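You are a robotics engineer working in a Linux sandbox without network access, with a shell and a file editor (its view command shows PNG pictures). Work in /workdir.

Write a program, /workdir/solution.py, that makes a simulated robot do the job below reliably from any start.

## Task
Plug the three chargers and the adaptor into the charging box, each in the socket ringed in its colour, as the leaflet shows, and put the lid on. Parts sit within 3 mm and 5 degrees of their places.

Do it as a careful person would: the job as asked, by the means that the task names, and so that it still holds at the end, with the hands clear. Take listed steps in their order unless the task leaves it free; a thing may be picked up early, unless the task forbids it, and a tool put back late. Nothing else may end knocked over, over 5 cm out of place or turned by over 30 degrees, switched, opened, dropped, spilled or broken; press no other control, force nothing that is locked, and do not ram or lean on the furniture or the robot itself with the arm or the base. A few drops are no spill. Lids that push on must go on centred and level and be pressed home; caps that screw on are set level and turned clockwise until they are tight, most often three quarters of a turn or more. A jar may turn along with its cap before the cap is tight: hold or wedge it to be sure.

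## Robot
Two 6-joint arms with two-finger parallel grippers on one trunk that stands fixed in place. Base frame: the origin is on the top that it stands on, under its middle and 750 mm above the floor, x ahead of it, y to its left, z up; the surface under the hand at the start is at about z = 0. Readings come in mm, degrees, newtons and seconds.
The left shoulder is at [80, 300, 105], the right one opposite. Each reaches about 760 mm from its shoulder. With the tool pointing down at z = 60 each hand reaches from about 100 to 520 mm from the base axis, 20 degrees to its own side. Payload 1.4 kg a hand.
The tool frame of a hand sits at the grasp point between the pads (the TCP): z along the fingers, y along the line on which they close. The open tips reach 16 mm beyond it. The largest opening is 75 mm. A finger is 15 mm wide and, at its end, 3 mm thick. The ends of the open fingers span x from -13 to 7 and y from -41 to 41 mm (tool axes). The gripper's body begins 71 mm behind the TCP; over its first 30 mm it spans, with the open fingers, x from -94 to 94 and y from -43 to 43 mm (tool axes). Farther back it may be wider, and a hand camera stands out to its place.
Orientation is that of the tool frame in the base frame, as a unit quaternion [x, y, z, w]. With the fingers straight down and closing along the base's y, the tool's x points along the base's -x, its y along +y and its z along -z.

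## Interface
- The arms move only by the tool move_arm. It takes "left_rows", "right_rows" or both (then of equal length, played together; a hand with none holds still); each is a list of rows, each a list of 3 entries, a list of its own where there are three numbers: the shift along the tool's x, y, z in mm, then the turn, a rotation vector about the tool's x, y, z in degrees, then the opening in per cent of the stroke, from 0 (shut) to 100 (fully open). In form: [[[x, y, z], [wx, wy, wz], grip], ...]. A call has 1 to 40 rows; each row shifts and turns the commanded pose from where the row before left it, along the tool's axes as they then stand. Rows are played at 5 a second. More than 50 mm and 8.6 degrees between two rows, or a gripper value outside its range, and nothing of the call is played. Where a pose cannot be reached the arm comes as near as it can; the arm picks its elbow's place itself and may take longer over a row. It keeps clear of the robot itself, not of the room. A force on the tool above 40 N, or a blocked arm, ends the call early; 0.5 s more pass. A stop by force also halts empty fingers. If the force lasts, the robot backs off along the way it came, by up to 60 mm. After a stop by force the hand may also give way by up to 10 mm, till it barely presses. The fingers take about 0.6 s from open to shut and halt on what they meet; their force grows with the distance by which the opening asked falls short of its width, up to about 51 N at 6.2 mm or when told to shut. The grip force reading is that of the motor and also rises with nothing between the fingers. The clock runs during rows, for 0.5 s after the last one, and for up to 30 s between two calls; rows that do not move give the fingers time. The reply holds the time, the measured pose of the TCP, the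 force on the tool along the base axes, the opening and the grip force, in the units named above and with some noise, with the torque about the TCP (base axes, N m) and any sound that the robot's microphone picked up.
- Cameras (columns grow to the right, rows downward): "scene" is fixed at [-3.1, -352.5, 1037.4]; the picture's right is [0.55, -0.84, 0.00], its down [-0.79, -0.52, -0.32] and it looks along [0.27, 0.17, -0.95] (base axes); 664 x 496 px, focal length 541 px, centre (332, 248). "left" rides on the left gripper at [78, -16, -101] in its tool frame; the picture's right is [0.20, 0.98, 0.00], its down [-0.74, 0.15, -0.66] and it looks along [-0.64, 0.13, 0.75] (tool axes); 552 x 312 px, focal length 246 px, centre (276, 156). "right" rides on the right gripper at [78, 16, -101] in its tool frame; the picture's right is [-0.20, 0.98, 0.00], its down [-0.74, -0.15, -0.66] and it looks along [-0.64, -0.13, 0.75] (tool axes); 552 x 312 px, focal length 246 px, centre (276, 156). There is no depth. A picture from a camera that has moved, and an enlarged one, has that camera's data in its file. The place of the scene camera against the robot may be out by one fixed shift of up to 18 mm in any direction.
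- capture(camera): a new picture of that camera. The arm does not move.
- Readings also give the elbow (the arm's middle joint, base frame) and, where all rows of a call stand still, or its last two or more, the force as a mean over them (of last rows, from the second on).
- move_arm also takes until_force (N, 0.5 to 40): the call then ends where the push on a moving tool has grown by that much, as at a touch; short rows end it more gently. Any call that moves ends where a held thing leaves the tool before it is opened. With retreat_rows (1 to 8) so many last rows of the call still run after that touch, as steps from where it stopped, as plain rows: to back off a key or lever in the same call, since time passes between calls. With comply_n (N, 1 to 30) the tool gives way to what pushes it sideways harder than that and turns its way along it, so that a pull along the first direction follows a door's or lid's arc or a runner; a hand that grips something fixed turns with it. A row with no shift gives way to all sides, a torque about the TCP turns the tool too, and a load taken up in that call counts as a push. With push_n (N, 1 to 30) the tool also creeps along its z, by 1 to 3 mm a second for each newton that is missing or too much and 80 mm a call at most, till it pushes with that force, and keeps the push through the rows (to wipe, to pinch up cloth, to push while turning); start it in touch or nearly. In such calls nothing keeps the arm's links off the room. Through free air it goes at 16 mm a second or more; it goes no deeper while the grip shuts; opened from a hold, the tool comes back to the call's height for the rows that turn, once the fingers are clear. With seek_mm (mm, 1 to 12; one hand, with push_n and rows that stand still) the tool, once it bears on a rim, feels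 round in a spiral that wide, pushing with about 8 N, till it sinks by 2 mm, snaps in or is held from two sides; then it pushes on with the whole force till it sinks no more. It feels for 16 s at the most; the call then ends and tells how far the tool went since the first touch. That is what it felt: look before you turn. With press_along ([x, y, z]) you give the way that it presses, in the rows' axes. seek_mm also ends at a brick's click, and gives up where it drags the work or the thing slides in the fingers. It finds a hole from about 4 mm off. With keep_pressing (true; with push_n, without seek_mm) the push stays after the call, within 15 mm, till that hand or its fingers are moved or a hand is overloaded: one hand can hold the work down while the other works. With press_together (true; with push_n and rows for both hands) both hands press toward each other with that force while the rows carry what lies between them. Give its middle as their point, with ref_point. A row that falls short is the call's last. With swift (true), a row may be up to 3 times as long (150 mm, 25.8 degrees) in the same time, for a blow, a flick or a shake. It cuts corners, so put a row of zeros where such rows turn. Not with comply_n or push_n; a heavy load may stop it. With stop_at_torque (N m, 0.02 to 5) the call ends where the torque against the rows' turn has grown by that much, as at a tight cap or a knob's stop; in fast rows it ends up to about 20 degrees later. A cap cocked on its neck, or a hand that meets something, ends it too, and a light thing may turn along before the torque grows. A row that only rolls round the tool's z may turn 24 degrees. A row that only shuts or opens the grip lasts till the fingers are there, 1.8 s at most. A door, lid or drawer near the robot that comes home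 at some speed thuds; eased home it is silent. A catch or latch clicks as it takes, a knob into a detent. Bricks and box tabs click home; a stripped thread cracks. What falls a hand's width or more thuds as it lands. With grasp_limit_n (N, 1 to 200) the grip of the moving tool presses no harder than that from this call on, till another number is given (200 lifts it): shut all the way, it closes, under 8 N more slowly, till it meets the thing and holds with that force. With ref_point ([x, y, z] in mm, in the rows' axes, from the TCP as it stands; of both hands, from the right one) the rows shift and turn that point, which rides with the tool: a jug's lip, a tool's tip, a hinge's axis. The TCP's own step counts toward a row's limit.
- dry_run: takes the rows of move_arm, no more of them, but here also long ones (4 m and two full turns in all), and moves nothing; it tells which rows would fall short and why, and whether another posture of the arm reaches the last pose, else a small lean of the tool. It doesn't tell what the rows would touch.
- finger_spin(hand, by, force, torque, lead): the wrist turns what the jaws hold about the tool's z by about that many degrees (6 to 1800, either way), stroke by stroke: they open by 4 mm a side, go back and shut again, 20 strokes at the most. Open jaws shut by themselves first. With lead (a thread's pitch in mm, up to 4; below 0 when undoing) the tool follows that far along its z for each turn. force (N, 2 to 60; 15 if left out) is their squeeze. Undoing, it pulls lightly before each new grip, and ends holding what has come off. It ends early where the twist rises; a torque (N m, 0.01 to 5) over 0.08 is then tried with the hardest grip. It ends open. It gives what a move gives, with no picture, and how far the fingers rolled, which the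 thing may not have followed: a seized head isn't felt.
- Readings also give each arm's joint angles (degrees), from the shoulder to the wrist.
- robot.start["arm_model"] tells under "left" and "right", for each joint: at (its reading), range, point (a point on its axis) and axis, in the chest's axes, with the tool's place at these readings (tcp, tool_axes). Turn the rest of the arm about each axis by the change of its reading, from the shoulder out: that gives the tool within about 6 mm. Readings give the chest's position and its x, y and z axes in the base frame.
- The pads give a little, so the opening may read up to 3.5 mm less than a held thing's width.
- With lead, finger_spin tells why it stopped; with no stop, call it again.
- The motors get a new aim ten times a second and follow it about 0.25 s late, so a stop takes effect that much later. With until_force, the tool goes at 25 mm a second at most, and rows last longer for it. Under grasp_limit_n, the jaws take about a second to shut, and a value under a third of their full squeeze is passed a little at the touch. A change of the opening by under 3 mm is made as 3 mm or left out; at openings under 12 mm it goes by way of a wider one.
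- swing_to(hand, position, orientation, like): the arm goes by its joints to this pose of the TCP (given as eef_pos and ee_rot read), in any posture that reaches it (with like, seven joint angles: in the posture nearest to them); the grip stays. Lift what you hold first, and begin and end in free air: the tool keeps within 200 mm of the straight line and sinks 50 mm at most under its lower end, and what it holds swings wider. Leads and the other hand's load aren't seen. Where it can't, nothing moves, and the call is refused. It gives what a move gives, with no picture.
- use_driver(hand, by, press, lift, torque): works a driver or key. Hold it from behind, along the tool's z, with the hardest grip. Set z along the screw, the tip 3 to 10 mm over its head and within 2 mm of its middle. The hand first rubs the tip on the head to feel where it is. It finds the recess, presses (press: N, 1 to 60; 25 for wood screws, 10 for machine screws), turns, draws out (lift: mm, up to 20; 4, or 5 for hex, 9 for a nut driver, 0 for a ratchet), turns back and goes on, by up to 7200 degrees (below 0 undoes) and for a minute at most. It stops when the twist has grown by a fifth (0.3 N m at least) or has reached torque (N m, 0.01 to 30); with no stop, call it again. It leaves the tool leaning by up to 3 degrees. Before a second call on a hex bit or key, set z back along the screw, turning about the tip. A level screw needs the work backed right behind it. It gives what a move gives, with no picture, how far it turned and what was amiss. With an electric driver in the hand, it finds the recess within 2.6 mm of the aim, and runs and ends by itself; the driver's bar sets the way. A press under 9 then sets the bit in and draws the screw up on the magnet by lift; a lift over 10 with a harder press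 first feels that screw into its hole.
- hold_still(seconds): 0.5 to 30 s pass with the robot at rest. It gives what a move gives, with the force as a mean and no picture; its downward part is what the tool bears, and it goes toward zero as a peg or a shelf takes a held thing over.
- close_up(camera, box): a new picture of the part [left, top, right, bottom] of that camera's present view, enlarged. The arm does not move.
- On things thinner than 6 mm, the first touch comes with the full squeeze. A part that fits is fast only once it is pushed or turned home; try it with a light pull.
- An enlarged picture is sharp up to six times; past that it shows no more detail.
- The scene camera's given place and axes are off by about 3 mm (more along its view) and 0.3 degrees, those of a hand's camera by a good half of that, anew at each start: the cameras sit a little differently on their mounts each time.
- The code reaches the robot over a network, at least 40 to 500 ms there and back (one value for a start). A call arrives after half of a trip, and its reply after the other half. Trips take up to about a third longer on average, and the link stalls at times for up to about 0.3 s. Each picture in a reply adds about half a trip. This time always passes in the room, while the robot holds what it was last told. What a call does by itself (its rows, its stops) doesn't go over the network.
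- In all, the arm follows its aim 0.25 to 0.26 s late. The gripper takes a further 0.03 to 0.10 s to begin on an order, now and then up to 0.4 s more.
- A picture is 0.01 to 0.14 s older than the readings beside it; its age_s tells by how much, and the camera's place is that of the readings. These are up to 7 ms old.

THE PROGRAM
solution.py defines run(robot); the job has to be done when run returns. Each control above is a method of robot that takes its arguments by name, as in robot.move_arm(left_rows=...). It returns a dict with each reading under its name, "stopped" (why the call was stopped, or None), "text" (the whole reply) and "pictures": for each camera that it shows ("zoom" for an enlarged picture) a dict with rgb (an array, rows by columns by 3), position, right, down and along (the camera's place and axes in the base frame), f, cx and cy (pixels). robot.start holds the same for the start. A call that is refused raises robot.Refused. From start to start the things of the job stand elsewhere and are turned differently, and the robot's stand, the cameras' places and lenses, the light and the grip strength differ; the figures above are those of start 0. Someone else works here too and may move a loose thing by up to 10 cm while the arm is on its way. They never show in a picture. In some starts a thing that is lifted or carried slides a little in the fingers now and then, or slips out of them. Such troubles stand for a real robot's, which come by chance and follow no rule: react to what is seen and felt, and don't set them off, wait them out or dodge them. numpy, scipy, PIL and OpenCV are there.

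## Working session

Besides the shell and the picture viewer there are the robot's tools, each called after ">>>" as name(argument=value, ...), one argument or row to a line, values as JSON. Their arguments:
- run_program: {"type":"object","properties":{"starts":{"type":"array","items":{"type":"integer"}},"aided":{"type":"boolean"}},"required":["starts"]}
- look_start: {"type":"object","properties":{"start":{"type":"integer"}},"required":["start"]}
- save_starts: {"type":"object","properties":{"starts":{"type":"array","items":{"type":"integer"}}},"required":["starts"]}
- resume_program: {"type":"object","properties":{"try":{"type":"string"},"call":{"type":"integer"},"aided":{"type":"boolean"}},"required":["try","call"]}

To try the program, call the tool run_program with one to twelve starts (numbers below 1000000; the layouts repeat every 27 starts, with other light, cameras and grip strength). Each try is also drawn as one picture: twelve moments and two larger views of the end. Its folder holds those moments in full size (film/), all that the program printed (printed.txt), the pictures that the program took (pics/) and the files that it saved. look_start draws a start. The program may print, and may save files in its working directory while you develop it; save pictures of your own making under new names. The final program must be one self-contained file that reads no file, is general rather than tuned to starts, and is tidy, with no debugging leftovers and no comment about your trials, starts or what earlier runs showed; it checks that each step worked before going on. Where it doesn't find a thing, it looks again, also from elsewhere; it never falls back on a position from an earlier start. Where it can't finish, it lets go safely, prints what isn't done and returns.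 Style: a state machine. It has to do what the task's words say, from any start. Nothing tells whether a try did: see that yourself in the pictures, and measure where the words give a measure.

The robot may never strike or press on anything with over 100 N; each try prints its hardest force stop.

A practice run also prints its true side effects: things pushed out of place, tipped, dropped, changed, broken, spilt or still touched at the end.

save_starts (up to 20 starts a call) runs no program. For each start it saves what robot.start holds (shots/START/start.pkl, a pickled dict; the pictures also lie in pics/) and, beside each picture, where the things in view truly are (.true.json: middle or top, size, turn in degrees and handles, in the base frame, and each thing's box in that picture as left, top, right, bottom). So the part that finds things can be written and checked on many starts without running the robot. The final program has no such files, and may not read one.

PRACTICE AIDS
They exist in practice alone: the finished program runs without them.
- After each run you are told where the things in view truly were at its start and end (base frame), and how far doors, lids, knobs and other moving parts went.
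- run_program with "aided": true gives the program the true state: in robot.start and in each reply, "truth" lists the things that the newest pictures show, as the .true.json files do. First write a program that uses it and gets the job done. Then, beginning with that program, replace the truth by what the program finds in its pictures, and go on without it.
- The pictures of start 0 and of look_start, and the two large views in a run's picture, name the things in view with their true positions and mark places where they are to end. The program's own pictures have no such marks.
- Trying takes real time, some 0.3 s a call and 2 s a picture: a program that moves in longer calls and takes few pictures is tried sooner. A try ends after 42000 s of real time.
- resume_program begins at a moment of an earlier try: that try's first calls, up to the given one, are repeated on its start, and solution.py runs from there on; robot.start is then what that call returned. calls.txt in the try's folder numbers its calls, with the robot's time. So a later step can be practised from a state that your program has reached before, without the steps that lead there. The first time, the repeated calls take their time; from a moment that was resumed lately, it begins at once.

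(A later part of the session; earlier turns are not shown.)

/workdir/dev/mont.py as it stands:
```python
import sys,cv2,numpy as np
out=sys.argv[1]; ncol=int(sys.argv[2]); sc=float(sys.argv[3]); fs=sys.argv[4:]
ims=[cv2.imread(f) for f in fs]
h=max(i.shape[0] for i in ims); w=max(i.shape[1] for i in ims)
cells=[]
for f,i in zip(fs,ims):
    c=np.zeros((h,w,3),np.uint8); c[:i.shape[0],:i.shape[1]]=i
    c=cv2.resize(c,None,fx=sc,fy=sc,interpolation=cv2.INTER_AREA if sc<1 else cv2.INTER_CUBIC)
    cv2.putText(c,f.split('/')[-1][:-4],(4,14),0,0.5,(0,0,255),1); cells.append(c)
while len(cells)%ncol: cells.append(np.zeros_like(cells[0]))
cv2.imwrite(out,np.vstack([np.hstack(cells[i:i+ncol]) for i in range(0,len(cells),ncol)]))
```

```bash
cd /workdir && cat src/35_things.py src/50_vision.py
```

```text
# ---------------------------------------------------------------- the things

PIN_LENGTH, PIN_SPACING, PIN_RADIUS = 19.0, 19.0, 2.0
BOX_HEIGHT, STRIP_TOP, RAIL_TOP = 82.0, 34.5, 27.0
RING_RADII, HOLE_RADIUS = (16.2, 21.0), 3.0
LID_LIP, LID_TOP, HANDLE_TOP, HANDLE_WIDTH = 6.0, 10.0, 35.0, 12.0
SOCKETS = {"blue": 88.0, "black": 36.0, "pink": -16.0, "grey": -68.0}  # in the leaflet's order


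class Thing:
    """A rigid thing made of blocks; pose is None until it has been seen.

    Its marks are flat rings: (middle, inner radius, outer radius, paint).
    """

    def __init__(self, name, blocks, spacing, marks=()):
        self.name, self.blocks, self.spacing, self.marks = name, blocks, spacing, marks
        self.pose = self.last_pose = self.first_pose = None
        self.middle = np.zeros(3)
        self.not_at = []  # places where something else was taken for it
        self.hunches = []  # merits and places of fits too weak to count
        self.merit = 0.0  # of the best fit at its present place

    def centre(self):
        return carry(self.pose, self.middle)

    def corners(self, at=None):
        return np.vstack([block.corners() for block in self.solids(at)])

    def solids(self, at=None):
        return [block.at(self.pose if at is None else at) for block in self.blocks]

    def surface(self, spacing=9.0):
        """Points along the blocks' edges, to test the thing when it is carried."""
        points = []
        for block in self.blocks:
            ticks = [np.linspace(-h, h, max(2, int(2 * h / spacing) + 1)) for h in block.half]
            grid = np.array(list(itertools.product(*ticks)))
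            points.append(carry(block.frame, grid[(np.abs(grid) >= block.half - 1e-6).sum(1) >= 2]))
        return np.vstack(points)


class Plug(Thing):
    """Origin between the pins' roots, x along the pair of pins, pins along -z."""

    def __init__(self, name, width, depth, height, overhang=0.0):
        size, middle = np.array([width, depth, height]), np.array([-overhang, 0, height / 2])
        pins = [Block((x - PIN_RADIUS, -PIN_RADIUS, -PIN_LENGTH), (x + PIN_RADIUS, PIN_RADIUS, 0), PIN_RADIUS)
                for x in (-PIN_SPACING / 2, PIN_SPACING / 2)]
        super().__init__(name, [Block(middle - size / 2, middle + size / 2, 3.0, name)] + pins, 2.0)
        self.size, self.middle, self.symmetric = size, middle, overhang == 0
        self.end_for_end = shift(-2 * overhang) @ turn("z", 180)  # leaves its body as it is
        self.trust = 0.0  # in which end has the pins

    def resting(self, face, x, y, yaw, floor=0.0):
        """Its pose with its body's middle over x, y, on a face of LIES or aslant on the edge of two."""
        turned = turn("z", yaw) @ (LIES[face] if face in LIES else SLANTS[face])
        height = floor + np.abs(turned[2, :3]) @ self.size / 2
        return shift(x, y, height) @ turned @ pose(None, -self.middle)

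    def face(self):
        return max(LIES, key=lambda name: LIES[name][2, :3] @ self.pose[2, :3])


LIES = {"back": turn("x", 90), "front": turn("x", -90), "left": turn("y", -90),
        "right": turn("y", 90), "top": turn("x", 180), "bottom": np.eye(4)}
SLANTS = {(a, b): pose(Rotation.align_vectors([(0, 0, 1)], [LIES[a][2, :3] + LIES[b][2, :3]])[0].as_matrix())
          for a, b in itertools.combinations(LIES, 2) if abs(LIES[a][2, :3] @ LIES[b][2, :3]) < 0.5}


def make_plugs():
    return [Plug("blue", 34, 26, 34), Plug("black", 40, 34, 42),
            Plug("pink", 36, 28, 38), Plug("grey", 66, 40, 36, overhang=16.0)]


def make_box():
    """Origin under its middle, y along the row of sockets toward the blue one."""
    walls = [Block((x, -130, 0), (x + 3, 130, BOX_HEIGHT), 0.5) for x in (-55, 52)]
    walls += [Block((-52, y, 0), (52, y + 3, BOX_HEIGHT), 0.5) for y in (-130, 127)]
    marks = [((0, y, STRIP_TOP), *RING_RADII, name) for name, y in SOCKETS.items()]
    marks += [((0, y + s * PIN_SPACING / 2, STRIP_TOP), 0, HOLE_RADIUS, None)
              for y in SOCKETS.values() for s in (-1, 1)]
    return Thing("box", walls + [Block((-25.5, -102, 0), (25.5, 118, STRIP_TOP), 1.0, "white")], 4.5, marks)


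def make_holder():
    """Origin under its middle, x along the slot."""
    rails = [Block((-140, y, 4), (140, y + 20, RAIL_TOP), 0.5, "brown") for y in (-24.25, 4.25)]
    return Thing("holder", rails + [Block((-140, -30, 0), (140, 30, 4), 0.5)], 3.5)


def make_lid():
    """Origin under its middle, x along its length."""
    return Thing("lid", [
        Block((-131, -56, LID_LIP), (131, 56, LID_TOP), 0.5, "pale"),
        Block((-45, -HANDLE_WIDTH / 2, LID_TOP), (45, HANDLE_WIDTH / 2, HANDLE_TOP), 2.0, "brown")], 3.0)


def make_feet():
    """The plates that the arms stand on."""
    return Thing("feet", [Block((x - 36, y - 100, 0), (x + 36, y + 100, 4), 0.5) for x, y, _ in BASES.values()], 3.0)


# ---------------------------------------------------------------- pictures

# Colours against the table's wood, in logarithms: the range of brightness,
# then the middle and the width of red-green and of yellow-blue.
PAINTS = {
    "wood": ((-0.9, 0.7), (0.0, 0.06), (0.02, 0.11)),
    "blue": ((-1.1, 0.4), (-0.45, 0.15), (-0.95, 0.28)),
    "black": ((-3.0, -0.2), (-0.11, 0.08), (-0.36, 0.15)),
    "pink": ((-0.5, 0.7), (0.23, 0.10), (-0.28, 0.13)),
    "grey": ((-0.9, 0.0), (-0.14, 0.05), (-0.42, 0.11)),
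    "brown": ((-1.3, 0.0), (0.21, 0.09), (0.15, 0.22)),
    "pale": ((-0.2, 0.7), (-0.06, 0.05), (-0.19, 0.08)),
    "white": ((0.3, 1.2), (-0.11, 0.05), (-0.35, 0.09)),
    "plain": ((-0.5, 0.9), (-0.10, 0.06), (-0.35, 0.11)),
}
BINS = 8  # directions of edges


def tones(rgb):
    red, green, blue = np.moveaxis(np.log(rgb + np.float32(8)), -1, 0)
    return np.stack([(red + green + blue) / 3, red - green, (red + green) / 2 - blue], -1)


def wood_tone(rgb):
    """The table's colour in a camera's picture."""
    light, red, yellow = (all_tones := tones(rgb[::3, ::3].reshape(-1, 3))).T
    wooden = (yellow > 0.25) & (yellow < 0.9) & (red > 0) & (red < 0.3) & (light > 4.2)
    return np.median(all_tones[wooden], 0) if wooden.mean() > 0.03 else np.array([4.95, 0.12, 0.38])


def contrast(change):
    """The size of a change of colour, in which hue counts for more than shade."""
    red, green, blue = np.moveaxis(change, -1, 0)
    return np.sqrt(((red + green + blue) / 3) ** 2 + 4 * (red - green) ** 2 + ((red + green) - 2 * blue) ** 2 / 2)


class View:
    """A picture and its camera's pose; fingers and balls are parts of the robot that may be in it."""

    def __init__(self, picture, camera, wood, fingers=(), balls=()):
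        self.rgb = cv2.GaussianBlur(picture["rgb"].astype(np.float32), (0, 0), 0.7)
        self.f, self.centre = picture["f"], np.array([picture["cx"], picture["cy"]]) - 0.5
        self.size = np.array(self.rgb.shape[1::-1])
        self.pose, self.eye, self.fingers, self.maps = camera, camera[:3, 3], fingers, {}
        self.clear = np.ones(self.rgb.shape[:2], np.float32)
        for piece in fingers:
            cv2.fillConvexPoly(self.clear, cv2.convexHull(self.project(piece).round().astype(np.int32)), 0.0)
        for *centre, radius in balls:
            if (depth := self.depth(centre)) > 2 * radius:
                cv2.circle(self.clear, self.project(centre).astype(int).tolist(), int(self.f * radius / depth), 0.0, -1)
        light, red, yellow = (tones(self.rgb[::4, ::4]) - wood).reshape(-1, 3).T
        wooden = (np.abs(red) < 0.06) & (np.abs(yellow) < 0.09)
        exposure = np.median(light[wooden]).clip(-0.35, 0.35) if wooden.mean() > 0.15 else 0
        self.wood = (wood + (exposure, 0, 0)).astype(np.float32)

    def depth(self, points):
        return (points - self.eye) @ self.pose[:3, 2]

    def project(self, points):
        local = (points - self.eye) @ self.pose[:3, :3]
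        return self.centre + self.f * local[..., :2] / np.maximum(local[..., 2:], 1.0)

    def inside(self, pixels, border=2):
        return ((pixels >= border) & (pixels <= self.size - 1 - border)).all(-1)

    def sample(self, image, pixels):
        """The image's values at a two-dimensional array of pixels; 0 outside."""
        return cv2.remap(image, pixels.astype(np.float32), None, cv2.INTER_LINEAR)

    def shows(self, points):
        """Which of a two-dimensional array of points lie in the picture, clear of the robot."""
        return (self.sample(self.clear, self.project(points)) > 0.9) & (self.depth(points) > 20)

    def likeness(self, paint):
        """How like a paint each pixel is, from 0 to 1."""
        if paint not in self.maps:
            light, red, yellow = np.moveaxis(tones(self.rgb) - self.wood, -1, 0)
            (darkest, lightest), reds, yellows = PAINTS[paint]
            if self.fingers:  # a hand shades what its camera sees, and sees the lamp's gleam on it
                darkest, lightest = darkest - 0.8, lightest + 0.55
            hue = ((red - reds[0]) / reds[1]) ** 2 + ((yellow - yellows[0]) / yellows[1]) ** 2
            murk = 1 + 1.6 * np.maximum(-1.1 - light, 0)  # hue tells little in the dark
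            misfit = ((light - light.clip(darkest, lightest)) / 0.15) ** 2 + hue / murk ** 2
            self.maps[paint] = 1 / (1 + (misfit / 4) ** 2)
        return self.maps[paint]

    def gleam(self):
        """How much lighter than wood each pixel is, and how much lighter its neighbourhood."""
        light = (tones(self.rgb) - self.wood)[..., 0]
        near = [cv2.GaussianBlur(layer, (0, 0), 30) for layer in (light * self.clear, self.clear)]
        return light, np.maximum(near[0] / (near[1] + 1e-3), 0)

    def edge_map(self, spread):
        """For each direction, how strong an edge lies within about `spread` pixels, from 0 to 1."""
        if spread == 0 and 0 not in self.maps:
            light = cv2.GaussianBlur(self.rgb.mean(2), (0, 0), 3) + 40
            dx, dy = (cv2.Sobel(self.rgb, -1, *order, scale=1 / 4) for order in ((1, 0), (0, 1)))
            across = np.array([cv2.GaussianBlur(contrast(dx * math.cos(a) + dy * math.sin(a)) / light, (0, 0), 0.7)
                               for a in np.arange(BINS) * math.pi / BINS])
            strength = np.maximum(across - np.roll(across, BINS // 2, 0), 0) ** 2
            self.maps[0] = strength / (strength + max(0.05, 2 * np.median(across)) ** 2)
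        elif spread not in self.maps:
            disc = cv2.getStructuringElement(cv2.MORPH_ELLIPSE, (spread // 2 * 2 + 1,) * 2)
            self.maps[spread] = np.array([cv2.GaussianBlur(cv2.dilate(layer, disc), (0, 0), spread / 1.5)
                                          for layer in self.edge_map(0)])
        return self.maps[spread]


class Doubt:
    """How a pose may be off: by shifts (mm) along and turns (degrees) about a frame's axes."""

    def __init__(self, frame, shifts, turns):
        self.parts = [(frame, np.r_[np.broadcast_to(shifts, 3), np.radians(np.broadcast_to(turns, 3))])]

    def also(self, frame, shifts, turns):
        self.parts += Doubt(frame, shifts, turns).parts
        return self

    def count(self):
        return 6 * len(self.parts)

    def poses(self, start, scores):
        """The poses that lie off the start by these rows of standard scores."""
        for k, (frame, sizes) in enumerate(self.parts):
            steps = scores[:, 6 * k:6 * k + 6] * sizes
            moves = np.tile(np.eye(4), (len(steps), 1, 1))
            moves[:, :3, :3], moves[:, :3, 3] = Rotation.from_rotvec(steps[:, 3:]).as_matrix(), steps[:, :3]
            start = frame @ moves @ inverse(frame) @ start
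        return start


class Sketch:
    """The edges and painted patches of a thing that a view should show, in the thing's frame."""

    def __init__(self, view, thing, where, others, held=False):
        self.view, self.held = view, held
        eye = carry(inverse(where), view.eye)
        spacing = max(2.0, thing.spacing * min(np.linalg.norm(eye) / 400, 1))
        edges = [np.c_[rows, np.tile((0, part), (len(rows), 1))]
                 for part, rows in enumerate(block.edges(eye, spacing) for block in thing.blocks)]
        patches = [(block.paint, block.patches(eye, 3 * thing.spacing)) for block in thing.blocks if block.paint]
        for middle, inner, outer, paint in thing.marks:
            angles = np.linspace(0, 2 * math.pi, 36 if inner else 12, endpoint=False)
            rays = np.c_[np.cos(angles), np.sin(angles), np.zeros(len(angles))]
            tangents = np.cross(rays, (0, 0, 1))
            edges += [np.c_[middle + radius * rays, tangents, rays, np.tile((1.5, sign, -1), (len(rays), 1))]
                      for radius, sign in ((inner, -1), (outer, 1)) if radius]
            patches += [(paint, middle + (inner + outer) / 2 * rays[::3])] * bool(paint)
        edges = np.vstack(edges)
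        self.whole = edges[:, 9].sum()

        def shown(points):
            placed = carry(where, points)
            hidden = np.zeros(len(points), bool)
            for block in thing.blocks:
                hidden |= block.hides(eye, points, 0.1 + 0.42 * block.radius)
            for block in others:
                hidden |= block.hides(view.eye, placed, 0.1)
            for piece in view.fingers if held else ():
                hidden |= covered(ConvexHull(piece).equations, view.eye, placed, 2.2)
            return ~hidden

        edges = edges[view.inside(view.project(carry(where, edges[:, :3])), -50)]
        edges = edges[shown(edges[:, :3])]
        self.points, self.directions, self.outward = edges[:, :3], edges[:, 3:6], edges[:, 6:9]
        self.weights, self.signs, self.parts = edges[:, 9:].T  # a sign tells the lighter side
        outline = (self.parts == 0) & (self.weights == 1) & (isinstance(thing, Plug) and not held)
        self.halo = (thing.name, self.points[outline] + 4 * self.outward[outline])
        self.patches = [(paint, points[shown(points)]) for paint, points in patches if len(points)]
        self.place(where)

    def place(self, where):
        """Find the edges' pixels and outward normals in the picture."""
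        self.pixels = self.view.project(carry(where, self.points))
        along, out = (self.view.project(carry(where, self.points + step / 10)) - self.pixels
                      for step in (self.directions, self.outward))
        self.normals = unit(along[:, ::-1] * (-1, 1))
        self.normals *= np.where((self.normals * out).sum(1, keepdims=True) < 0, -1, 1)
        self.scales = self.view.f / np.maximum(self.view.depth(carry(where, self.points)), 1.0)  # pixels a mm

    def look_up(self, points, poses):
        """Rows and columns of the points under each pose, and which of them can be seen."""
        pixels = self.view.project(carry(poses, points))
        columns, rows = np.moveaxis(pixels.round().clip(0, self.view.size - 1).astype(int), -1, 0)
        return rows, columns, self.view.inside(pixels) * (1.0 if self.held else self.view.clear[rows, columns])

    def strength(self, poses, spread, pick):
        """For each pose: the weight of the picked edges that are in sight, and their mean strength."""
        bins = np.round(np.arctan2(*self.normals[pick].T[::-1]) * BINS / math.pi).astype(int) % BINS
        rows, columns, seen = self.look_up(self.points[pick], poses)
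        seen = seen * self.weights[pick]
        return seen.sum(1), (self.view.edge_map(spread)[bins, rows, columns] * seen).sum(1) / (seen.sum(1) + 1e-6)

    def likeness(self, poses, patches, unseen=0.0):
        """For each pose: how like their paints the patches in sight are."""
        likes, counts = np.zeros((2, len(poses)))
        for paint, points in patches:
            if len(points):
                rows, columns, seen = self.look_up(points[::1 + len(points) // 40], poses)
                likes += (self.view.likeness(paint)[rows, columns] * seen).sum(1) / (seen.sum(1) + 1)
                counts += seen.sum(1) / (seen.sum(1) + 1)
        return (likes + 0.01 * unseen) / (counts + 0.01)

    def merit(self, poses, spread, every=1):
        """How well each pose explains the picture: near 0.8 at best, near 0 by chance."""
        weight, strength = self.strength(poses, spread, slice(None, None, every))
        halo = self.likeness(poses, [self.halo]) * (0.25 if self.view.fingers else 0.5)
        colour = 0.5 * (self.likeness(poses, self.patches, 0.5) - 0.5) - halo
        return (every * weight / self.whole) ** 0.35 * (strength - 0.3 + colour)

    def slopes(self, doubt, start, scores):
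        """How the edges' pixels move with the doubt's scores: (edges, 2, scores)."""
        poses = doubt.poses(start, np.vstack([scores, scores + 1e-3 * np.eye(len(scores))]))
        pixels = self.view.project(carry(poses, self.points))
        return np.moveaxis(pixels[1:] - pixels[0], 0, -1) / 1e-3

    def search(self, reach):
        """How far along its normal each edge truly lies, in pixels, and how clear it is."""
        view = self.view
        steps = np.arange(-reach - 1, reach + 1.01, 0.25)
        lines = self.pixels[:, None] + steps[:, None] * self.normals[:, None]
        beside = (self.normals[:, ::-1] * (-1, 1) * np.where(self.signs == 0, 1.3, 0.5)[:, None])[:, None]
        colours = sum(view.sample(view.rgb, lines + k * beside) for k in (-1, 0, 1)) / 3
        lightest = colours.min(2)
        change = np.where(self.signs[:, None] == 0, contrast(colours[:, 6:] - colours[:, :-6]),
                          self.signs[:, None] * (lightest[:, 6:] - lightest[:, :-6]))
        change = change / (colours.mean((1, 2))[:, None] + 40)
        before, middle, after, steps = change[:, :-2], change[:, 1:-1], change[:, 2:], steps[4:-4]
        peaks = np.maximum(middle, 0) * (middle >= before) * (middle > after)
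        best = (np.sqrt(peaks) * np.exp(-0.5 * (steps / reach) ** 2)).argmax(1)
        before, middle, after, peaks = (a[np.arange(len(best)), best] for a in (before, middle, after, peaks))
        found = steps[best] + 0.125 * ((before - after) / (before + after - 2 * middle - 1e-9)).clip(-1, 1)
        usable = view.inside(lines[:, [0, -1]]).all(1)
        if not self.held:
            usable &= view.sample(view.clear, lines[:, ::4]).min(1) > 0.5
        return found, usable * peaks ** 2 / (peaks ** 2 + 0.06 ** 2)


class Fit:
    """A thing's pose that best explains a view, starting from a guess with its doubt."""

    def __init__(self, view, thing, start, doubt, others=(), held=False):
        self.view, self.thing, self.start, self.doubt = view, thing, start, doubt
        self.others, self.held = others, held
        self.scores, self.pose = np.zeros(doubt.count()), start
        self.sketch = self.sketched()
        self.merit = -1.0

    def sketched(self):
        return Sketch(self.view, self.thing, self.pose, self.others, self.held)

    def adopt(self, scores):
        self.scores, self.pose = scores, self.doubt.poses(self.start, scores[None])[0]

    def scatter(self, tries):
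        """Search the whole doubt at random, then ever nearer to the best tries."""
        sketch, count = self.sketch, self.doubt.count()
        shown = self.view.inside(sketch.pixels, -20)
        if shown.sum() < 8:
            return self
        slopes = sketch.slopes(self.doubt, self.start, self.scores)[shown].reshape(-1, count)
        stiffness = slopes.T @ slopes / len(slopes)
        spread = 2 ** round(np.clip(math.log2(math.sqrt(np.trace(stiffness)) / 3 + 1e-3), 1, 3))
        chance = np.random.default_rng(0)
        scores = np.vstack([self.scores, 1.2 * chance.standard_normal((tries, count))])
        for size in (spread, spread, max(2, spread // 2), 2):
            merits = sketch.merit(self.doubt.poses(self.start, scores), size, 1 + len(sketch.points) // 150)
            merits = merits - 0.004 * (scores ** 2).sum(1)
            leaders = scores[np.argsort(-merits)[:2 + tries // 300]]
            narrow = np.linalg.cholesky(np.linalg.inv(4 * np.eye(count) + 6 * stiffness / size ** 2))
            jitter = chance.standard_normal((len(leaders), 60, count)) @ narrow.T
            scores = np.vstack([leaders, (leaders[:, None] + jitter).reshape(-1, count)])
        self.adopt(leaders[0])
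        self.merit = merits.max()
        return self

    def polish(self):
        """Draw the model's edges onto the picture's by robust least squares."""
        for round_, reach in enumerate((4, 3, 3, 2, 2, 1.5, 1.5)):
            if round_ in (0, 3):
                self.sketch = self.sketched()
            sketch = self.sketch
            if len(sketch.points) < 8:
                return self
            sketch.place(self.pose)
            found, clear = sketch.search(reach)
            slopes = np.einsum("ni,nik->nk", sketch.normals, sketch.slopes(self.doubt, self.start, self.scores))
            noise = np.hypot(0.6, 0.4 * sketch.scales)
            step = np.zeros(len(self.scores))
            for _ in range(4):
                misses = found - slopes @ step
                weights = sketch.weights * clear / (1 + (misses / (0.5 * reach)) ** 2) ** 2 / noise ** 2
                step = np.linalg.solve(slopes.T @ (slopes * weights[:, None]) + np.eye(len(step)),
                                       slopes.T @ (weights * found) - self.scores)
            self.adopt(self.scores + step)
        sketch.place(self.pose)
        self.merit = sketch.merit(self.pose[None], 0)[0] - 0.002 * self.scores @ self.scores
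        return self

    def edges(self):
        """The weight of the edges in sight, and their strength."""
        return [value[0] for value in self.sketch.strength(self.pose[None], 0, slice(None))]

    def share(self):
        """The part of the thing's edges that is in sight."""
        return self.edges()[0] / self.sketch.whole

    def made_out(self):
        """Whether a thing that was expected near here shows, if only in part."""
        weight, strength = self.edges()
        return self.merit > 0.3 or (weight > 25 and strength > 0.57)

    def pins(self):
        """How many edge points of a plug's pins are in sight, and their strength."""
        return [value[0] for value in self.sketch.strength(self.pose[None], 0, self.sketch.parts > 0)]
```

```bash
cd /workdir && cat dev/rimfit.py dev/lidtest.py dev/tail.py; ls runs | tail -8; ls view/rim_* | head -60
```

```text
import sys,glob,pickle; sys.path.insert(0,'/workdir/dev')
from snap import *
def measure(view,cam,tool,lid,box,lid0):
    def doubt(start,sh,tu,z):
        return Doubt(standing(*start[:2,3],heading(start),z),sh,tu)
    d=doubt(lid0,(5,5,3),(1,1,1),90)
    lf=Fit(view,lid,lid0,d).scatter(3000).polish()
    under=lf.pose@standing(0,0,90,LID_LIP-BOX_HEIGHT)
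    if cam=='scene': under=standing(*lf.pose[:2,3],heading(lf.pose)+90,lf.pose[2,3]+LID_LIP-BOX_HEIGHT)
    bf=Fit(view,box,under,doubt(under,(6,6,1),(.4,.4,1),82),lid.solids(lf.pose)).scatter(4000).polish()
    rel=(lf.pose@shift(z=LID_LIP)-bf.pose@shift(z=BOX_HEIGHT))[:3,3]
    return lf,bf,rel
if __name__=='__main__':
  ims=[]
  for d in sorted(glob.glob('runs/076_*')):
    V,lid0,box0,T=pickle.load(open(d+'/rim.pkl','rb'))
    true=np.array(T['charging box lid']['centre'])-T['charging box']['centre']-(0,0,53)
    out=f'{d[14:]} true{true[:2]}'
    for tag,cam,pic,P,wood,fing,balls,tool in V:
        view=View(pic,P,wood,fing,balls); lid=make_lid(); box=make_box(); box=Thing('box',box.blocks[:4],3.0)
        lf,bf,rel=measure(view,cam,tool,lid,box,lid0); w,st=bf.edges(); e=rel-true
        out+=f' |{tag[0]}{tag[-1]} {lf.merit:.1f} {w:.0f}/{st:.2f} {e[0]:.1f},{e[1]:.1f}'
        im=view.rgb.clip(0,255).astype(np.uint8).copy()
        for f,c in((lf,(255,0,0)),(bf,(0,255,0))):
            for p in f.sketch.pixels: cv2.circle(im,tuple((p*16).clip(-1e6,1e6).astype(int).tolist()),14,c,-1,cv2.LINE_AA,4)
        cv2.imwrite(f'view/rim_{d[14:]}_{tag}.jpg',im[:,:,::-1])
    print(out)

# ---- dev: only the lid, set off-centre, then views of the closed box
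_L=dict(off=None)
_ch=Job.choose
def _ch2(s):
    if len(s.waiting)>1: s.waiting=[s.world.lid]
    return _ch(s)
_ch2.__name__='choose'; Job.choose=_ch2
_seats=World.seats
def _seats2(s,t):
    if t is not s.lid: return _seats(s,t)
    if _L['off'] is None: _L['off']=[(0,0),(0,9),(0,-9),(9,0),(-9,0),(0,-9)][int(abs(s.box.first_pose[0,3])*1000)%6]
    return [shift(*_L['off'])@p for p in _seats(s,t)]
World.seats=_seats2
Job.rock=lambda s,r:None
def _cl(s):
    w=s.world; box,lid,arm=w.box,w.lid,s.arm; V=[]
    lid.pose=s.eyes.track(arm.side,lid,(2,2,2.5),(1.5,0.8,0.8)).pose
    def keep(tag,cam):
        v=s.eyes.view(cam,np.vstack([box.corners()+15,box.corners()-15])); V.append((tag,cam,v.picture,v.pose,v.wood0,v.fingers,v.balls0,arm.tool()))
    for k,(sx,sy) in enumerate(((-1,1),(-1,-1),(-1,0),(1,0))):
        pts=[(sx*57,sy*100+d,5) for d in(-25,25)]+[(sx*40,sy*132,5)]*abs(sy)
        try:
            if s.look_at(arm,carry(box.pose,pts),(240,290,340),slant=45): keep(f'hand{k}',arm.side)
        except Setback as e: _log('no view',e)
    for k,yaws in enumerate(((50,-20),(-25,40),(90,85))):
        for a,yaw in zip(s.arms.values(),yaws): s.move(a,a.upright(yaw))
        keep(f'scene{k}','scene')
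    _pk.dump((V,lid.pose,box.pose,_S['truth']),open('rim.pkl','wb'))
    return None
_cl.__name__='check_lid'; Job.check_lid=_cl


# ======================================================= dev hooks
import pickle as _pk, time as _time, traceback as _tb, functools as _ft, os as _os
np.set_printoptions(precision=1,suppress=True,linewidth=200)
_NAMES={'blue':'blue charger','black':'black charger','pink':'pink charger','grey':'grey adaptor','box':'charging box','holder':'charger holder','lid':'charging box lid'}
_S=dict(truth={},calls=0,job=None,log=[],n=0,state='',fits=[],pic=None)
def _true(thing):
    t=_S['truth'].get(_NAMES.get(thing.name))
    if t is None: return None
    if isinstance(thing,Plug): return np.array(t['centre'])
    return np.array(t['centre'])*[1,1,0]
def _mid(thing,P): return carry(P,(thing.middle[0],0,(thing.size[2]-19)/2)) if isinstance(thing,Plug) else P[:3,3]
def _log(*a): _S['log'].append(f"[{_S['calls']}] "+' '.join(str(x) for x in a))
class _Robot:
    def __init__(s,r): s.r=r; s.start=r.start; s.Refused=r.Refused; s.note(r.start)
    def note(s,rep):
        for t in rep.get('truth') or []: _S['truth'][t['name']]=t
    def __getattr__(s,n):
        def f(**k):
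            rep=getattr(s.r,n)(**k); _S['calls']+=1; s.note(rep)
            if n=='move_arm':
                o={a:b for a,b in k.items() if 'rows' not in a}; side='left' if 'left_rows' in k else 'right'
                txt=[l for l in rep['text'].split('\n') if not l.startswith(('left','right','chest','clock','stops so far'))]
                if rep['stopped'] or o or txt or abs(rep[side+'_wrist_force'][2])>9: _log('   move',o,np.array(rep[side+'_wrist_force']),np.array(rep[side+'_ft_torque'])*10,txt)
            if n=='dry_run' and 'short' in rep['text']: _log('   dry',rep['text'][:150])
            return rep
        return f
def _draw(f,tag):
    v=f.view; im=v.rgb.clip(0,255).astype(np.uint8); im=cv2.resize(im,None,fx=1.5,fy=1.5,interpolation=cv2.INTER_CUBIC)
    for p,w in zip((f.sketch.pixels+.5)*1.5-.5,f.sketch.weights): cv2.circle(im,tuple((p*16).clip(-1e6,1e6).astype(int).tolist()),15,(0,255,0) if w>.5 else (255,255,0),-1,cv2.LINE_AA,4)
    cv2.imwrite(f'f{_S["calls"]:03d}_{tag}.jpg',im[:,:,::-1],[1,88])
def _ev(f):
    k=f.sketch; P=f.pose[None]; w,st=k.strength(P,0,slice(None)); x=''
    if isinstance(f.thing,Plug): n,ps=f.pins(); x=f' ha{k.likeness(P,[k.halo])[0]:.2f} pin{n:.0f}/{ps:.2f}'
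    return f'm{f.merit:.2f} sh{w[0]/k.whole:.2f} st{st[0]:.2f} li{k.likeness(P,k.patches)[0]:.2f}'+x
def _report(f,tag):
    if f is None: _log(' ',tag,'none'); return
    if getattr(f,'told',0): return
    f.told=1; t=_true(f.thing); e='' if t is None else _mid(f.thing,f.pose)-t; o=offset(f.start,f.pose)
    _log(' ',tag,f.thing.name,_ev(f),'moved',o[:3],np.degrees(o[3:]),'err',e,*(['true',_S['truth'][_NAMES[f.thing.name]]['centre'],_S['truth'][_NAMES[f.thing.name]].get('tilt')] if f.held and t is not None else []))
    _draw(f,f'{tag}_{f.thing.name}')
    v=f.view; _S['fits'].append(dict(call=_S['calls'],tag=tag,name=f.thing.name,pic=v.picture,cam=v.pose,wood=v.wood0,fingers=v.fingers,balls=v.balls0,start=f.start,doubt=f.doubt.parts,others=[(b.half,b.radius,b.frame) for b in f.others],held=f.held,pose=f.pose,truth=_S['truth'].get(_NAMES.get(f.thing.name))))
_vi=View.__init__
def _vinit(s,picture,camera,wood,fingers=(),balls=()):
    _vi(s,picture,camera,wood,fingers,balls); s.picture={k:picture[k] for k in('rgb','f','cx','cy')}; s.wood0=wood; s.balls0=balls
View.__init__=_vinit
_depth=[0]
def _wrap(cls,name,after):
    old=getattr(cls,name)
    @_ft.wraps(old)
    def new(s,*a,**k):
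        _depth[0]+=1
        try: r=old(s,*a,**k)
        finally: _depth[0]-=1
        after(s,r,*a); return r
    setattr(cls,name,new)
_wrap(Eyes,'identify',lambda s,r,*a:_report(r,'identify'))
_wrap(Fit,'polish',lambda s,r,*a:_depth[0]==0 and _report(r,'held' if r.held else 'fit'))
def _settled(s,r,goal,*a):
    o=offset(s.tool(),goal); _log('   settle',o[:3],np.degrees(o[3:]))
_old_settle=Arm.settle
def _settle(s,goal,*a,**k):
    c=_S['calls']; _old_settle(s,goal,*a,**k); o=offset(s.tool(),goal); _log('   settle',_S['calls']-c,o[:3],np.degrees(o[3:]))
Arm.settle=_settle
_old_cal=Arm.calibrate
def _cal(s,c):
    before=offset(s.tool(),c@inverse(s.mount())); _old_cal(s,c); _log('   cal',np.degrees(s.joints()).round(),'pre',before[:3],np.degrees(before[3:]))
    if len(s.sightings)==6: _log('   errors',np.degrees(s.errors[:6]),s.errors[6:9],np.degrees(s.errors[9:12]),s.errors[12:],'res',np.array([gap(s.tool(q)@s.mount(),c) for q,c in s.sightings]).T.tolist().__repr__()[:0],np.array([gap(s.tool(q)@s.mount(),c) for q,c in s.sightings]).max(0))
Arm.calibrate=_cal
_olm=Job.lid_miss
def _lm(s,w):
    r=_olm(s,w); _log('   lid_miss',np.array(r),_S['truth']['charging box lid']['centre'],_S['truth']['charging box']['centre']); return r
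Job.lid_miss=_lm
def _tilt(T): return round(math.degrees(math.atan2(T[2,0],-T[2,2])))
_print=print
def print(*a,**k): _log(*a); _print(*a,**k) if str(a[0])[0]!=' ' else None
import io as _io, zlib as _z, base64 as _b64
_SNAP=None
class _P(_pk.Pickler):
    def persistent_id(s,o):
        if isinstance(o,_Robot): return 'robot'
        if isinstance(o,type) and o.__module__==Job.__module__: return o.__name__
def _snap(job,n):
    b=_io.BytesIO(); _P(b).dump((job,n,_S['calls'],_S['truth'])); open(f'snap_{_S["calls"]:03d}_{n}.bin','wb').write(_z.compress(b.getvalue()))
def _unsnap(data,robot):
    class U(_pk.Unpickler):
        def persistent_load(s,i): return robot if i=='robot' else globals()[i]
    return U(_io.BytesIO(_z.decompress(data))).load()
def run(robot):
    t0=_time.time(); robot=_Robot(robot)
    if _SNAP:
        job,n,_S['calls'],_S['truth']=_unsnap(_b64.b64decode(_SNAP),robot); state=getattr(job,n)
        upgrade(job)
        if '_patch' in globals(): state=_patch(job) or state
    else: job=Job(robot); state=job.begin
    _S['job']=job
    try:
        while state:
            n=state.__name__; x=''
            if n=='take': x=f'{job.part.name} {job.arm.side} w{job.grasp.width} tilt {_tilt(job.part.pose@job.grasp.frame)} q{np.degrees(job.arm.solve(job.part.pose@job.grasp.frame)).round()}'
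            if n in('set_down','insert','cover'): x=f'{job.station.kind} {job.station.pose[:3,3].round()} tilt {_tilt(job.hand_for(job.station.pose))} q{np.degrees(job.arm.solve(job.hand_for(job.station.pose))).round()}'
            _snap(job,n); _log('==',n,x,f"t={job.link.readings['clock']:.0f} real={_time.time()-t0:.0f}")
            try: state=state()
            except Setback as setback:
                _log('!! SETBACK',setback); _print('setback',n,setback,end='; '); state=job.recover(setback)
    except Exception: _log(_tb.format_exc()); _print(_tb.format_exc()[-300:])
    finally:
        open('log.txt','w').write('\n'.join(_S['log'])+'\n'); _pk.dump(_S['fits'],open('fits.pkl','wb'))
076_start110
076_start214
076_start230
076_start240
076_start421
076_start431
076_start437
076_start446
view/rim_110_hand0.jpg
view/rim_110_hand1.jpg
view/rim_110_hand3.jpg
view/rim_110_scene0.jpg
view/rim_110_scene1.jpg
view/rim_110_scene2.jpg
view/rim_214_hand0.jpg
view/rim_214_hand1.jpg
view/rim_214_hand2.jpg
view/rim_214_hand3.jpg
view/rim_214_scene0.jpg
view/rim_214_scene1.jpg
view/rim_214_scene2.jpg
view/rim_230_hand0.jpg
view/rim_230_hand1.jpg
view/rim_230_hand2.jpg
view/rim_230_hand3.jpg
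view/rim_230_scene0.jpg
view/rim_230_scene1.jpg
view/rim_230_scene2.jpg
view/rim_240_hand0.jpg
view/rim_240_hand1.jpg
view/rim_240_hand2.jpg
view/rim_240_hand3.jpg
view/rim_240_scene0.jpg
view/rim_240_scene1.jpg
view/rim_240_scene2.jpg
view/rim_421_hand0.jpg
view/rim_421_hand1.jpg
view/rim_421_hand3.jpg
view/rim_421_scene0.jpg
view/rim_421_scene1.jpg
view/rim_421_scene2.jpg
view/rim_431_hand0.jpg
view/rim_431_hand1.jpg
view/rim_431_hand2.jpg
view/rim_431_hand3.jpg
view/rim_431_scene0.jpg
view/rim_431_scene1.jpg
view/rim_431_scene2.jpg
view/rim_437_hand0.jpg
view/rim_437_hand1.jpg
view/rim_437_hand2.jpg
view/rim_437_hand3.jpg
view/rim_437_scene0.jpg
view/rim_437_scene1.jpg
view/rim_437_scene2.jpg
view/rim_446_hand0.jpg
view/rim_446_hand1.jpg
view/rim_446_hand2.jpg
view/rim_446_hand3.jpg
view/rim_446_scene0.jpg
view/rim_446_scene1.jpg
view/rim_446_scene2.jpg
```

```bash
cd /workdir && cat src/40_arm.py
```

```text
# ---------------------------------------------------------------- moving an arm

class Arm:
    """One arm: its calibrated kinematics, what it holds, and its moves."""

    # Doubt about the joints' zeros, the base's place and lean, and the camera's place.
    DOUBT = np.r_[np.radians([2.0] * 6), 10, 10, 4, np.radians([0.4, 0.4, 0.05]), 1.2, 1.2, 1.2]

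    def __init__(self, link, side):
        self.link, self.side = link, side
        self.errors, self.sightings = np.zeros(len(self.DOUBT)), []
        self.opening = STROKE
        self.held = None
        self.as_taken = self.gripped = self.in_hand = None  # its pose at first, after its last slide, as last seen
        self.home = self.upright(50 if side == "left" else -20)
        self.aimed = self.joints()  # the command, as joint readings

    @staticmethod
    def upright(yaw):
        """Joint readings with the hand drawn in, high over the table."""
        return np.radians([yaw, -10, 8, 85, 0, 0])

    def reading(self, name):
        return self.link.readings[f"{self.side}_{name}"]

    def width(self):
        return float(self.reading("width"))

    def joints(self):
        read = pose(Rotation.from_quat(self.reading("ee_rot")).as_matrix(), self.reading("eef_pos"))
        return solve_joints(pose(None, -BASES[self.side]) @ read)

    def base(self, errors=None):
        return nudged(pose(None, BASES[self.side]), (self.errors if errors is None else errors)[6:12])

    def mount(self, errors=None):
        return pose(None, (self.errors if errors is None else errors)[12:]) @ camera_mount(self.side)

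    def tool(self, q=None, errors=None):
        """Where the tool truly is at these joint readings."""
        errors = self.errors if errors is None else errors
        return self.base(errors) @ link_frames((self.joints() if q is None else q) + errors[:6])[3]

    def solve(self, tool):
        return solve_joints(inverse(self.base()) @ tool) - self.errors[:6]

    def forget(self):
        self.errors, self.sightings = np.zeros(len(self.DOUBT)), []

    def calibrate(self, camera):
        """Refit the arm's errors, given where its camera truly is now."""
        self.sightings.append((self.joints(), camera))
        q = np.array([joints for joints, _ in self.sightings])
        seen = np.array([where for _, where in self.sightings])

        def misfit(scaled):
            errors = scaled * self.DOUBT
            tools, true = self.tool(q, errors), seen @ inverse(self.mount(errors))
            turns = Rotation.from_matrix(true[:, :3, :3] @ np.swapaxes(tools[:, :3, :3], 1, 2))
            misses = np.c_[(true - tools)[:, :3, 3] / 1.0, np.degrees(turns.as_rotvec()) / 0.3]
            return np.r_[(misses / (1 + misses ** 2 / 9) ** 0.25).ravel(), scaled]

        self.errors = least_squares(misfit, self.errors / self.DOUBT).x * self.DOUBT

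    def balls(self, q, opening):
        """Centres (n, m, 3) and radii (m) of the balls of hand and links, from the fingers to the shoulder."""
        *links, tool = [self.base() @ frame for frame in link_frames(np.atleast_2d(q) + self.errors[:6])]
        parts = [(tool, hand_balls(self.side, opening))] + list(zip(links[::-1], LINK_BALLS[::-1]))
        return (np.concatenate([carry(frame, balls[:, :3]) for frame, balls in parts], 1),
                np.concatenate([balls[:, 3] for _, balls in parts]))

    def load(self):
        """Points on what the hand holds, in the tool's frame, or None."""
        return None if self.held is None else carry(self.in_hand, self.held.surface())

    def may_have_slid(self, where):
        """Whether the held thing can have got to a pose: it slides out of the fingers, not into them."""
        across, _, along = (shift(z=-8) @ inverse(self.tool()) @ where @ inverse(self.as_taken) @ shift(z=8))[:3, 3]
        return along > 0.3 * abs(across) - 8

    def grip_value(self):
        return float(np.clip(100 * self.opening / STROKE, 0, 100))

    def rows(self, path):
        """A path of joint readings as steps of the tool from the present command."""
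        tools = link_frames(np.vstack([self.aimed, path]))[3]
        steps = inverse(tools[:-1]) @ tools[1:]
        turns = np.degrees(Rotation.from_matrix(steps[:, :3, :3]).as_rotvec())
        return [[step[:3, 3].round(3).tolist(), twist.round(3).tolist(), self.grip_value()]
                for step, twist in zip(steps, turns)]

    def play(self, path, **options):
        """Command a path of joint readings, one row each; returns why it stopped early, or None."""
        rows = self.rows(path)
        for first in range(0, len(rows), 40):
            stopped = self.link.move(self.side, rows[first:first + 40], **options)
            self.aimed = self.joints() if stopped else path[:first + 40][-1]
            if stopped:
                return stopped
        return None

    def go(self, path):
        """Move through free air along a path that begins where the arm is."""
        stopped = self.play(np.vstack([in_rows([self.aimed, self.joints()])[:-1], path]))
        self.aimed = self.joints()
        if stopped:
            raise (Setback if "left the tool" in stopped else Blocked)(f"the {self.side} arm was {stopped}")

    def set_opening(self, opening):
        self.opening = min(opening, STROKE)
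        self.play([self.aimed] * 3)

    def line(self, goal, pace=20.0, **options):
        """Move the command straight on by as much as the tool lacks of a pose, by pace mm a row."""
        distance, angle = gap(self.tool(), goal)
        count = math.ceil(max(distance / pace, angle / 6, 1))
        start, step = self.tool(self.aimed), offset(self.tool(), goal)
        path = self.solve(np.array([nudged(start, step * k / count) for k in range(1, count + 1)]))
        if joint_margin(path[-1]) < -4 or np.isnan(path).any():
            raise Setback(f"the {self.side} arm cannot reach its aim")
        stopped = self.play(np.vstack([path, path[-1]]), **options)
        if gap(self.tool(self.aimed), self.tool())[0] > 16 and np.linalg.norm(self.reading("wrist_force")) < 4:
            self.aimed = self.joints()  # the robot has cut the command short
        return stopped

    def settle(self, goal, within=1.0, tries=4, pace=20.0):
        """Move to a pose and make up for the joints' friction, which is worst in height."""
        for _ in range(tries):
            miss = offset(self.tool(), goal)
            if np.linalg.norm(miss * (1, 1, 0.4, 40, 40, 60)) < within:
                break
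            stopped = self.line(goal, pace)
            if stopped:
                raise Setback(f"the {self.side} arm was stopped: {stopped}")
        if gap(self.tool(), goal)[0] > 9:
            raise Setback(f"the {self.side} arm stays short of its aim")

    def sink(self, goal):
        """Go down to a pose; returns whether the tool got near it without meeting anything."""
        for _ in range(2):
            if self.line(goal, 5, until_force=14):
                return False
            if self.tool()[2, 3] < goal[2, 3] + 11:
                return True
            if self.push() > 5:
                return False
        return False

    def margin(self, q):
        """How far joint readings lie inside what the arm can and may do, in degrees or mm."""
        return np.minimum(joint_margin(q), leave_to_go(self.side, np.nan_to_num(q)))

    def headroom(self, tool, most, least):
        """How far, between these heights, the tool can rise straight from a pose."""
        heights = np.linspace(most, min(most, least), 10)
        fine = self.margin(self.solve(np.array([shift(z=height) @ tool for height in heights]))) > 0.5
        return heights[fine.argmax() if fine.any() else -1]

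    def allows(self, goals):
        """Ask the robot to which of these joint readings it would go."""
        lead_in = np.linspace(self.aimed, goals[0], 7)[1:-1]
        return self.link.in_reach(self.side, self.rows(np.vstack([lead_in, goals])))[len(lead_in):]

    def steer(self, q, rows):
        """Move the command evenly to joint readings, whether or not the tool can follow."""
        rows = max(rows, len(in_rows([self.aimed, q])))
        return self.play(np.vstack([np.linspace(self.aimed, q, rows + 1)[1:], q, q]))

    def relax(self):
        """Take back what was commanded beyond where the tool has got to."""
        self.steer(self.joints(), 2)

    def push(self):
        """The force with which the tool bears down."""
        return float(self.reading("wrist_force")[2])


class Link:
    """The calls to the robot, its newest readings, and what it has heard."""

    def __init__(self, robot):
        self.robot, self.sounds = robot, ""
        self.readings = {name: value for name, value in robot.start.items() if name != "pictures"}

    def move(self, side, rows, **options):
        try:
            reply = self.robot.move_arm(**{f"{side}_rows": rows}, **options)
        except self.robot.Refused as refusal:
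            raise Setback(f"a move was refused: {refusal}") from None
        self.readings.update(reply)
        self.sounds += "".join(line for line in reply["text"].splitlines() if line.startswith("heard"))
        return reply["stopped"]

    def in_reach(self, side, rows):
        """For each row, whether the robot would get there."""
        try:
            short = re.search(r"short: row ([\d, ]+)", self.robot.dry_run(**{f"{side}_rows": rows})["text"])
        except self.robot.Refused as refusal:
            raise Setback(f"a dry run was refused: {refusal}") from None
        numbers = re.findall(r"\d+", short[1]) if short else []
        return np.array([str(k + 1) not in numbers for k in range(len(rows))])

    def picture(self, camera, box=None):
        if box is None:
            return self.robot.capture(camera=camera)["pictures"][camera]
        return self.robot.close_up(camera=camera, box=box)["pictures"]["zoom"]
```

```bash
cd /workdir && python3 dev/mont.py view/m_rim.jpg 3 0.8 view/rim_446_scene0.jpg view/rim_446_scene1.jpg view/rim_446_scene2.jpg view/rim_446_hand0.jpg view/rim_446_hand1.jpg view/rim_446_hand2.jpg && python3 dev/rimfit.py
```

```text
110 true[  0. -10.] |h0 0.5 189/0.43 -0.9,-0.1 |h1 0.6 102/0.68 1.4,6.0 |h3 0.6 49/0.82 0.2,9.1 |s0 0.7 165/0.52 -3.4,4.8 |s1 0.7 162/0.53 -3.5,5.3 |s2 0.3 111/0.54 -2.3,8.5
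214 true[-10.   1.] |h0 0.5 154/0.52 2.2,-5.3 |h1 0.6 109/0.63 -2.6,-1.3 |h2 0.6 95/0.61 -1.7,-0.0 |h3 0.7 57/0.74 3.0,-1.0 |s0 0.8 104/0.37 -9.6,0.3 |s1 0.8 80/0.35 -9.8,0.4 |s2 0.7 93/0.30 -9.2,-2.9
230 true[-8.  0.] |h0 0.6 95/0.71 -2.0,0.8 |h1 0.6 115/0.85 -2.6,-0.7 |h2 0.6 129/0.54 -1.8,2.4 |h3 0.6 40/0.99 8.1,-1.7 |s0 0.7 204/0.54 2.7,-3.0 |s1 0.6 188/0.54 2.7,-4.8 |s2 0.4 129/0.61 3.4,-1.3
240 true[  0. -10.] |h0 0.5 175/0.55 -0.5,-0.5 |h1 0.6 166/0.61 3.2,5.5 |h2 0.6 115/0.64 -1.1,1.6 |h3 0.6 54/0.89 -0.6,7.3 |s0 0.8 100/0.69 -0.9,0.7 |s1 0.8 100/0.69 -0.9,0.7 |s2 0.7 77/0.71 -0.7,-0.5
421 true[-1. -9.] |h0 0.5 183/0.42 1.3,-0.7 |h1 0.6 103/0.70 2.8,6.4 |h3 0.6 23/0.96 0.7,9.0 |s0 0.7 186/0.47 1.4,0.1 |s1 0.6 171/0.55 0.2,-1.4 |s2 0.6 92/0.55 -0.4,0.7
431 true[0. 9.] |h0 0.5 191/0.46 3.2,-1.5 |h1 0.7 77/0.88 -0.1,1.2 |h2 0.6 139/0.60 -0.3,-0.8 |h3 0.7 105/0.85 -0.9,-1.7 |s0 0.6 87/0.74 0.4,0.6 |s1 0.8 94/0.73 -0.0,0.5 |s2 0.7 109/0.60 -0.1,0.5
437 true[0. 0.] |h0 0.5 161/0.57 1.8,-2.8 |h1 0.6 132/0.59 3.5,5.0 |h2 0.6 86/0.72 0.8,-0.7 |h3 0.7 56/0.85 -0.7,2.2 |s0 0.8 96/0.36 -14.3,1.3 |s1 0.7 113/0.55 -14.5,1.1 |s2 0.8 107/0.40 -14.4,1.1
446 true[0. 5.] |h0 0.6 133/0.62 -1.9,2.9 |h1 0.7 128/0.79 -1.3,1.9 |h2 0.6 124/0.68 -1.5,-0.7 |h3 0.6 0/0.00 0.0,-5.0 |s0 0.7 118/0.58 0.2,0.0 |s1 0.6 104/0.56 -0.0,-0.1 |s2 0.4 12/0.88 1.1,-5.1
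```

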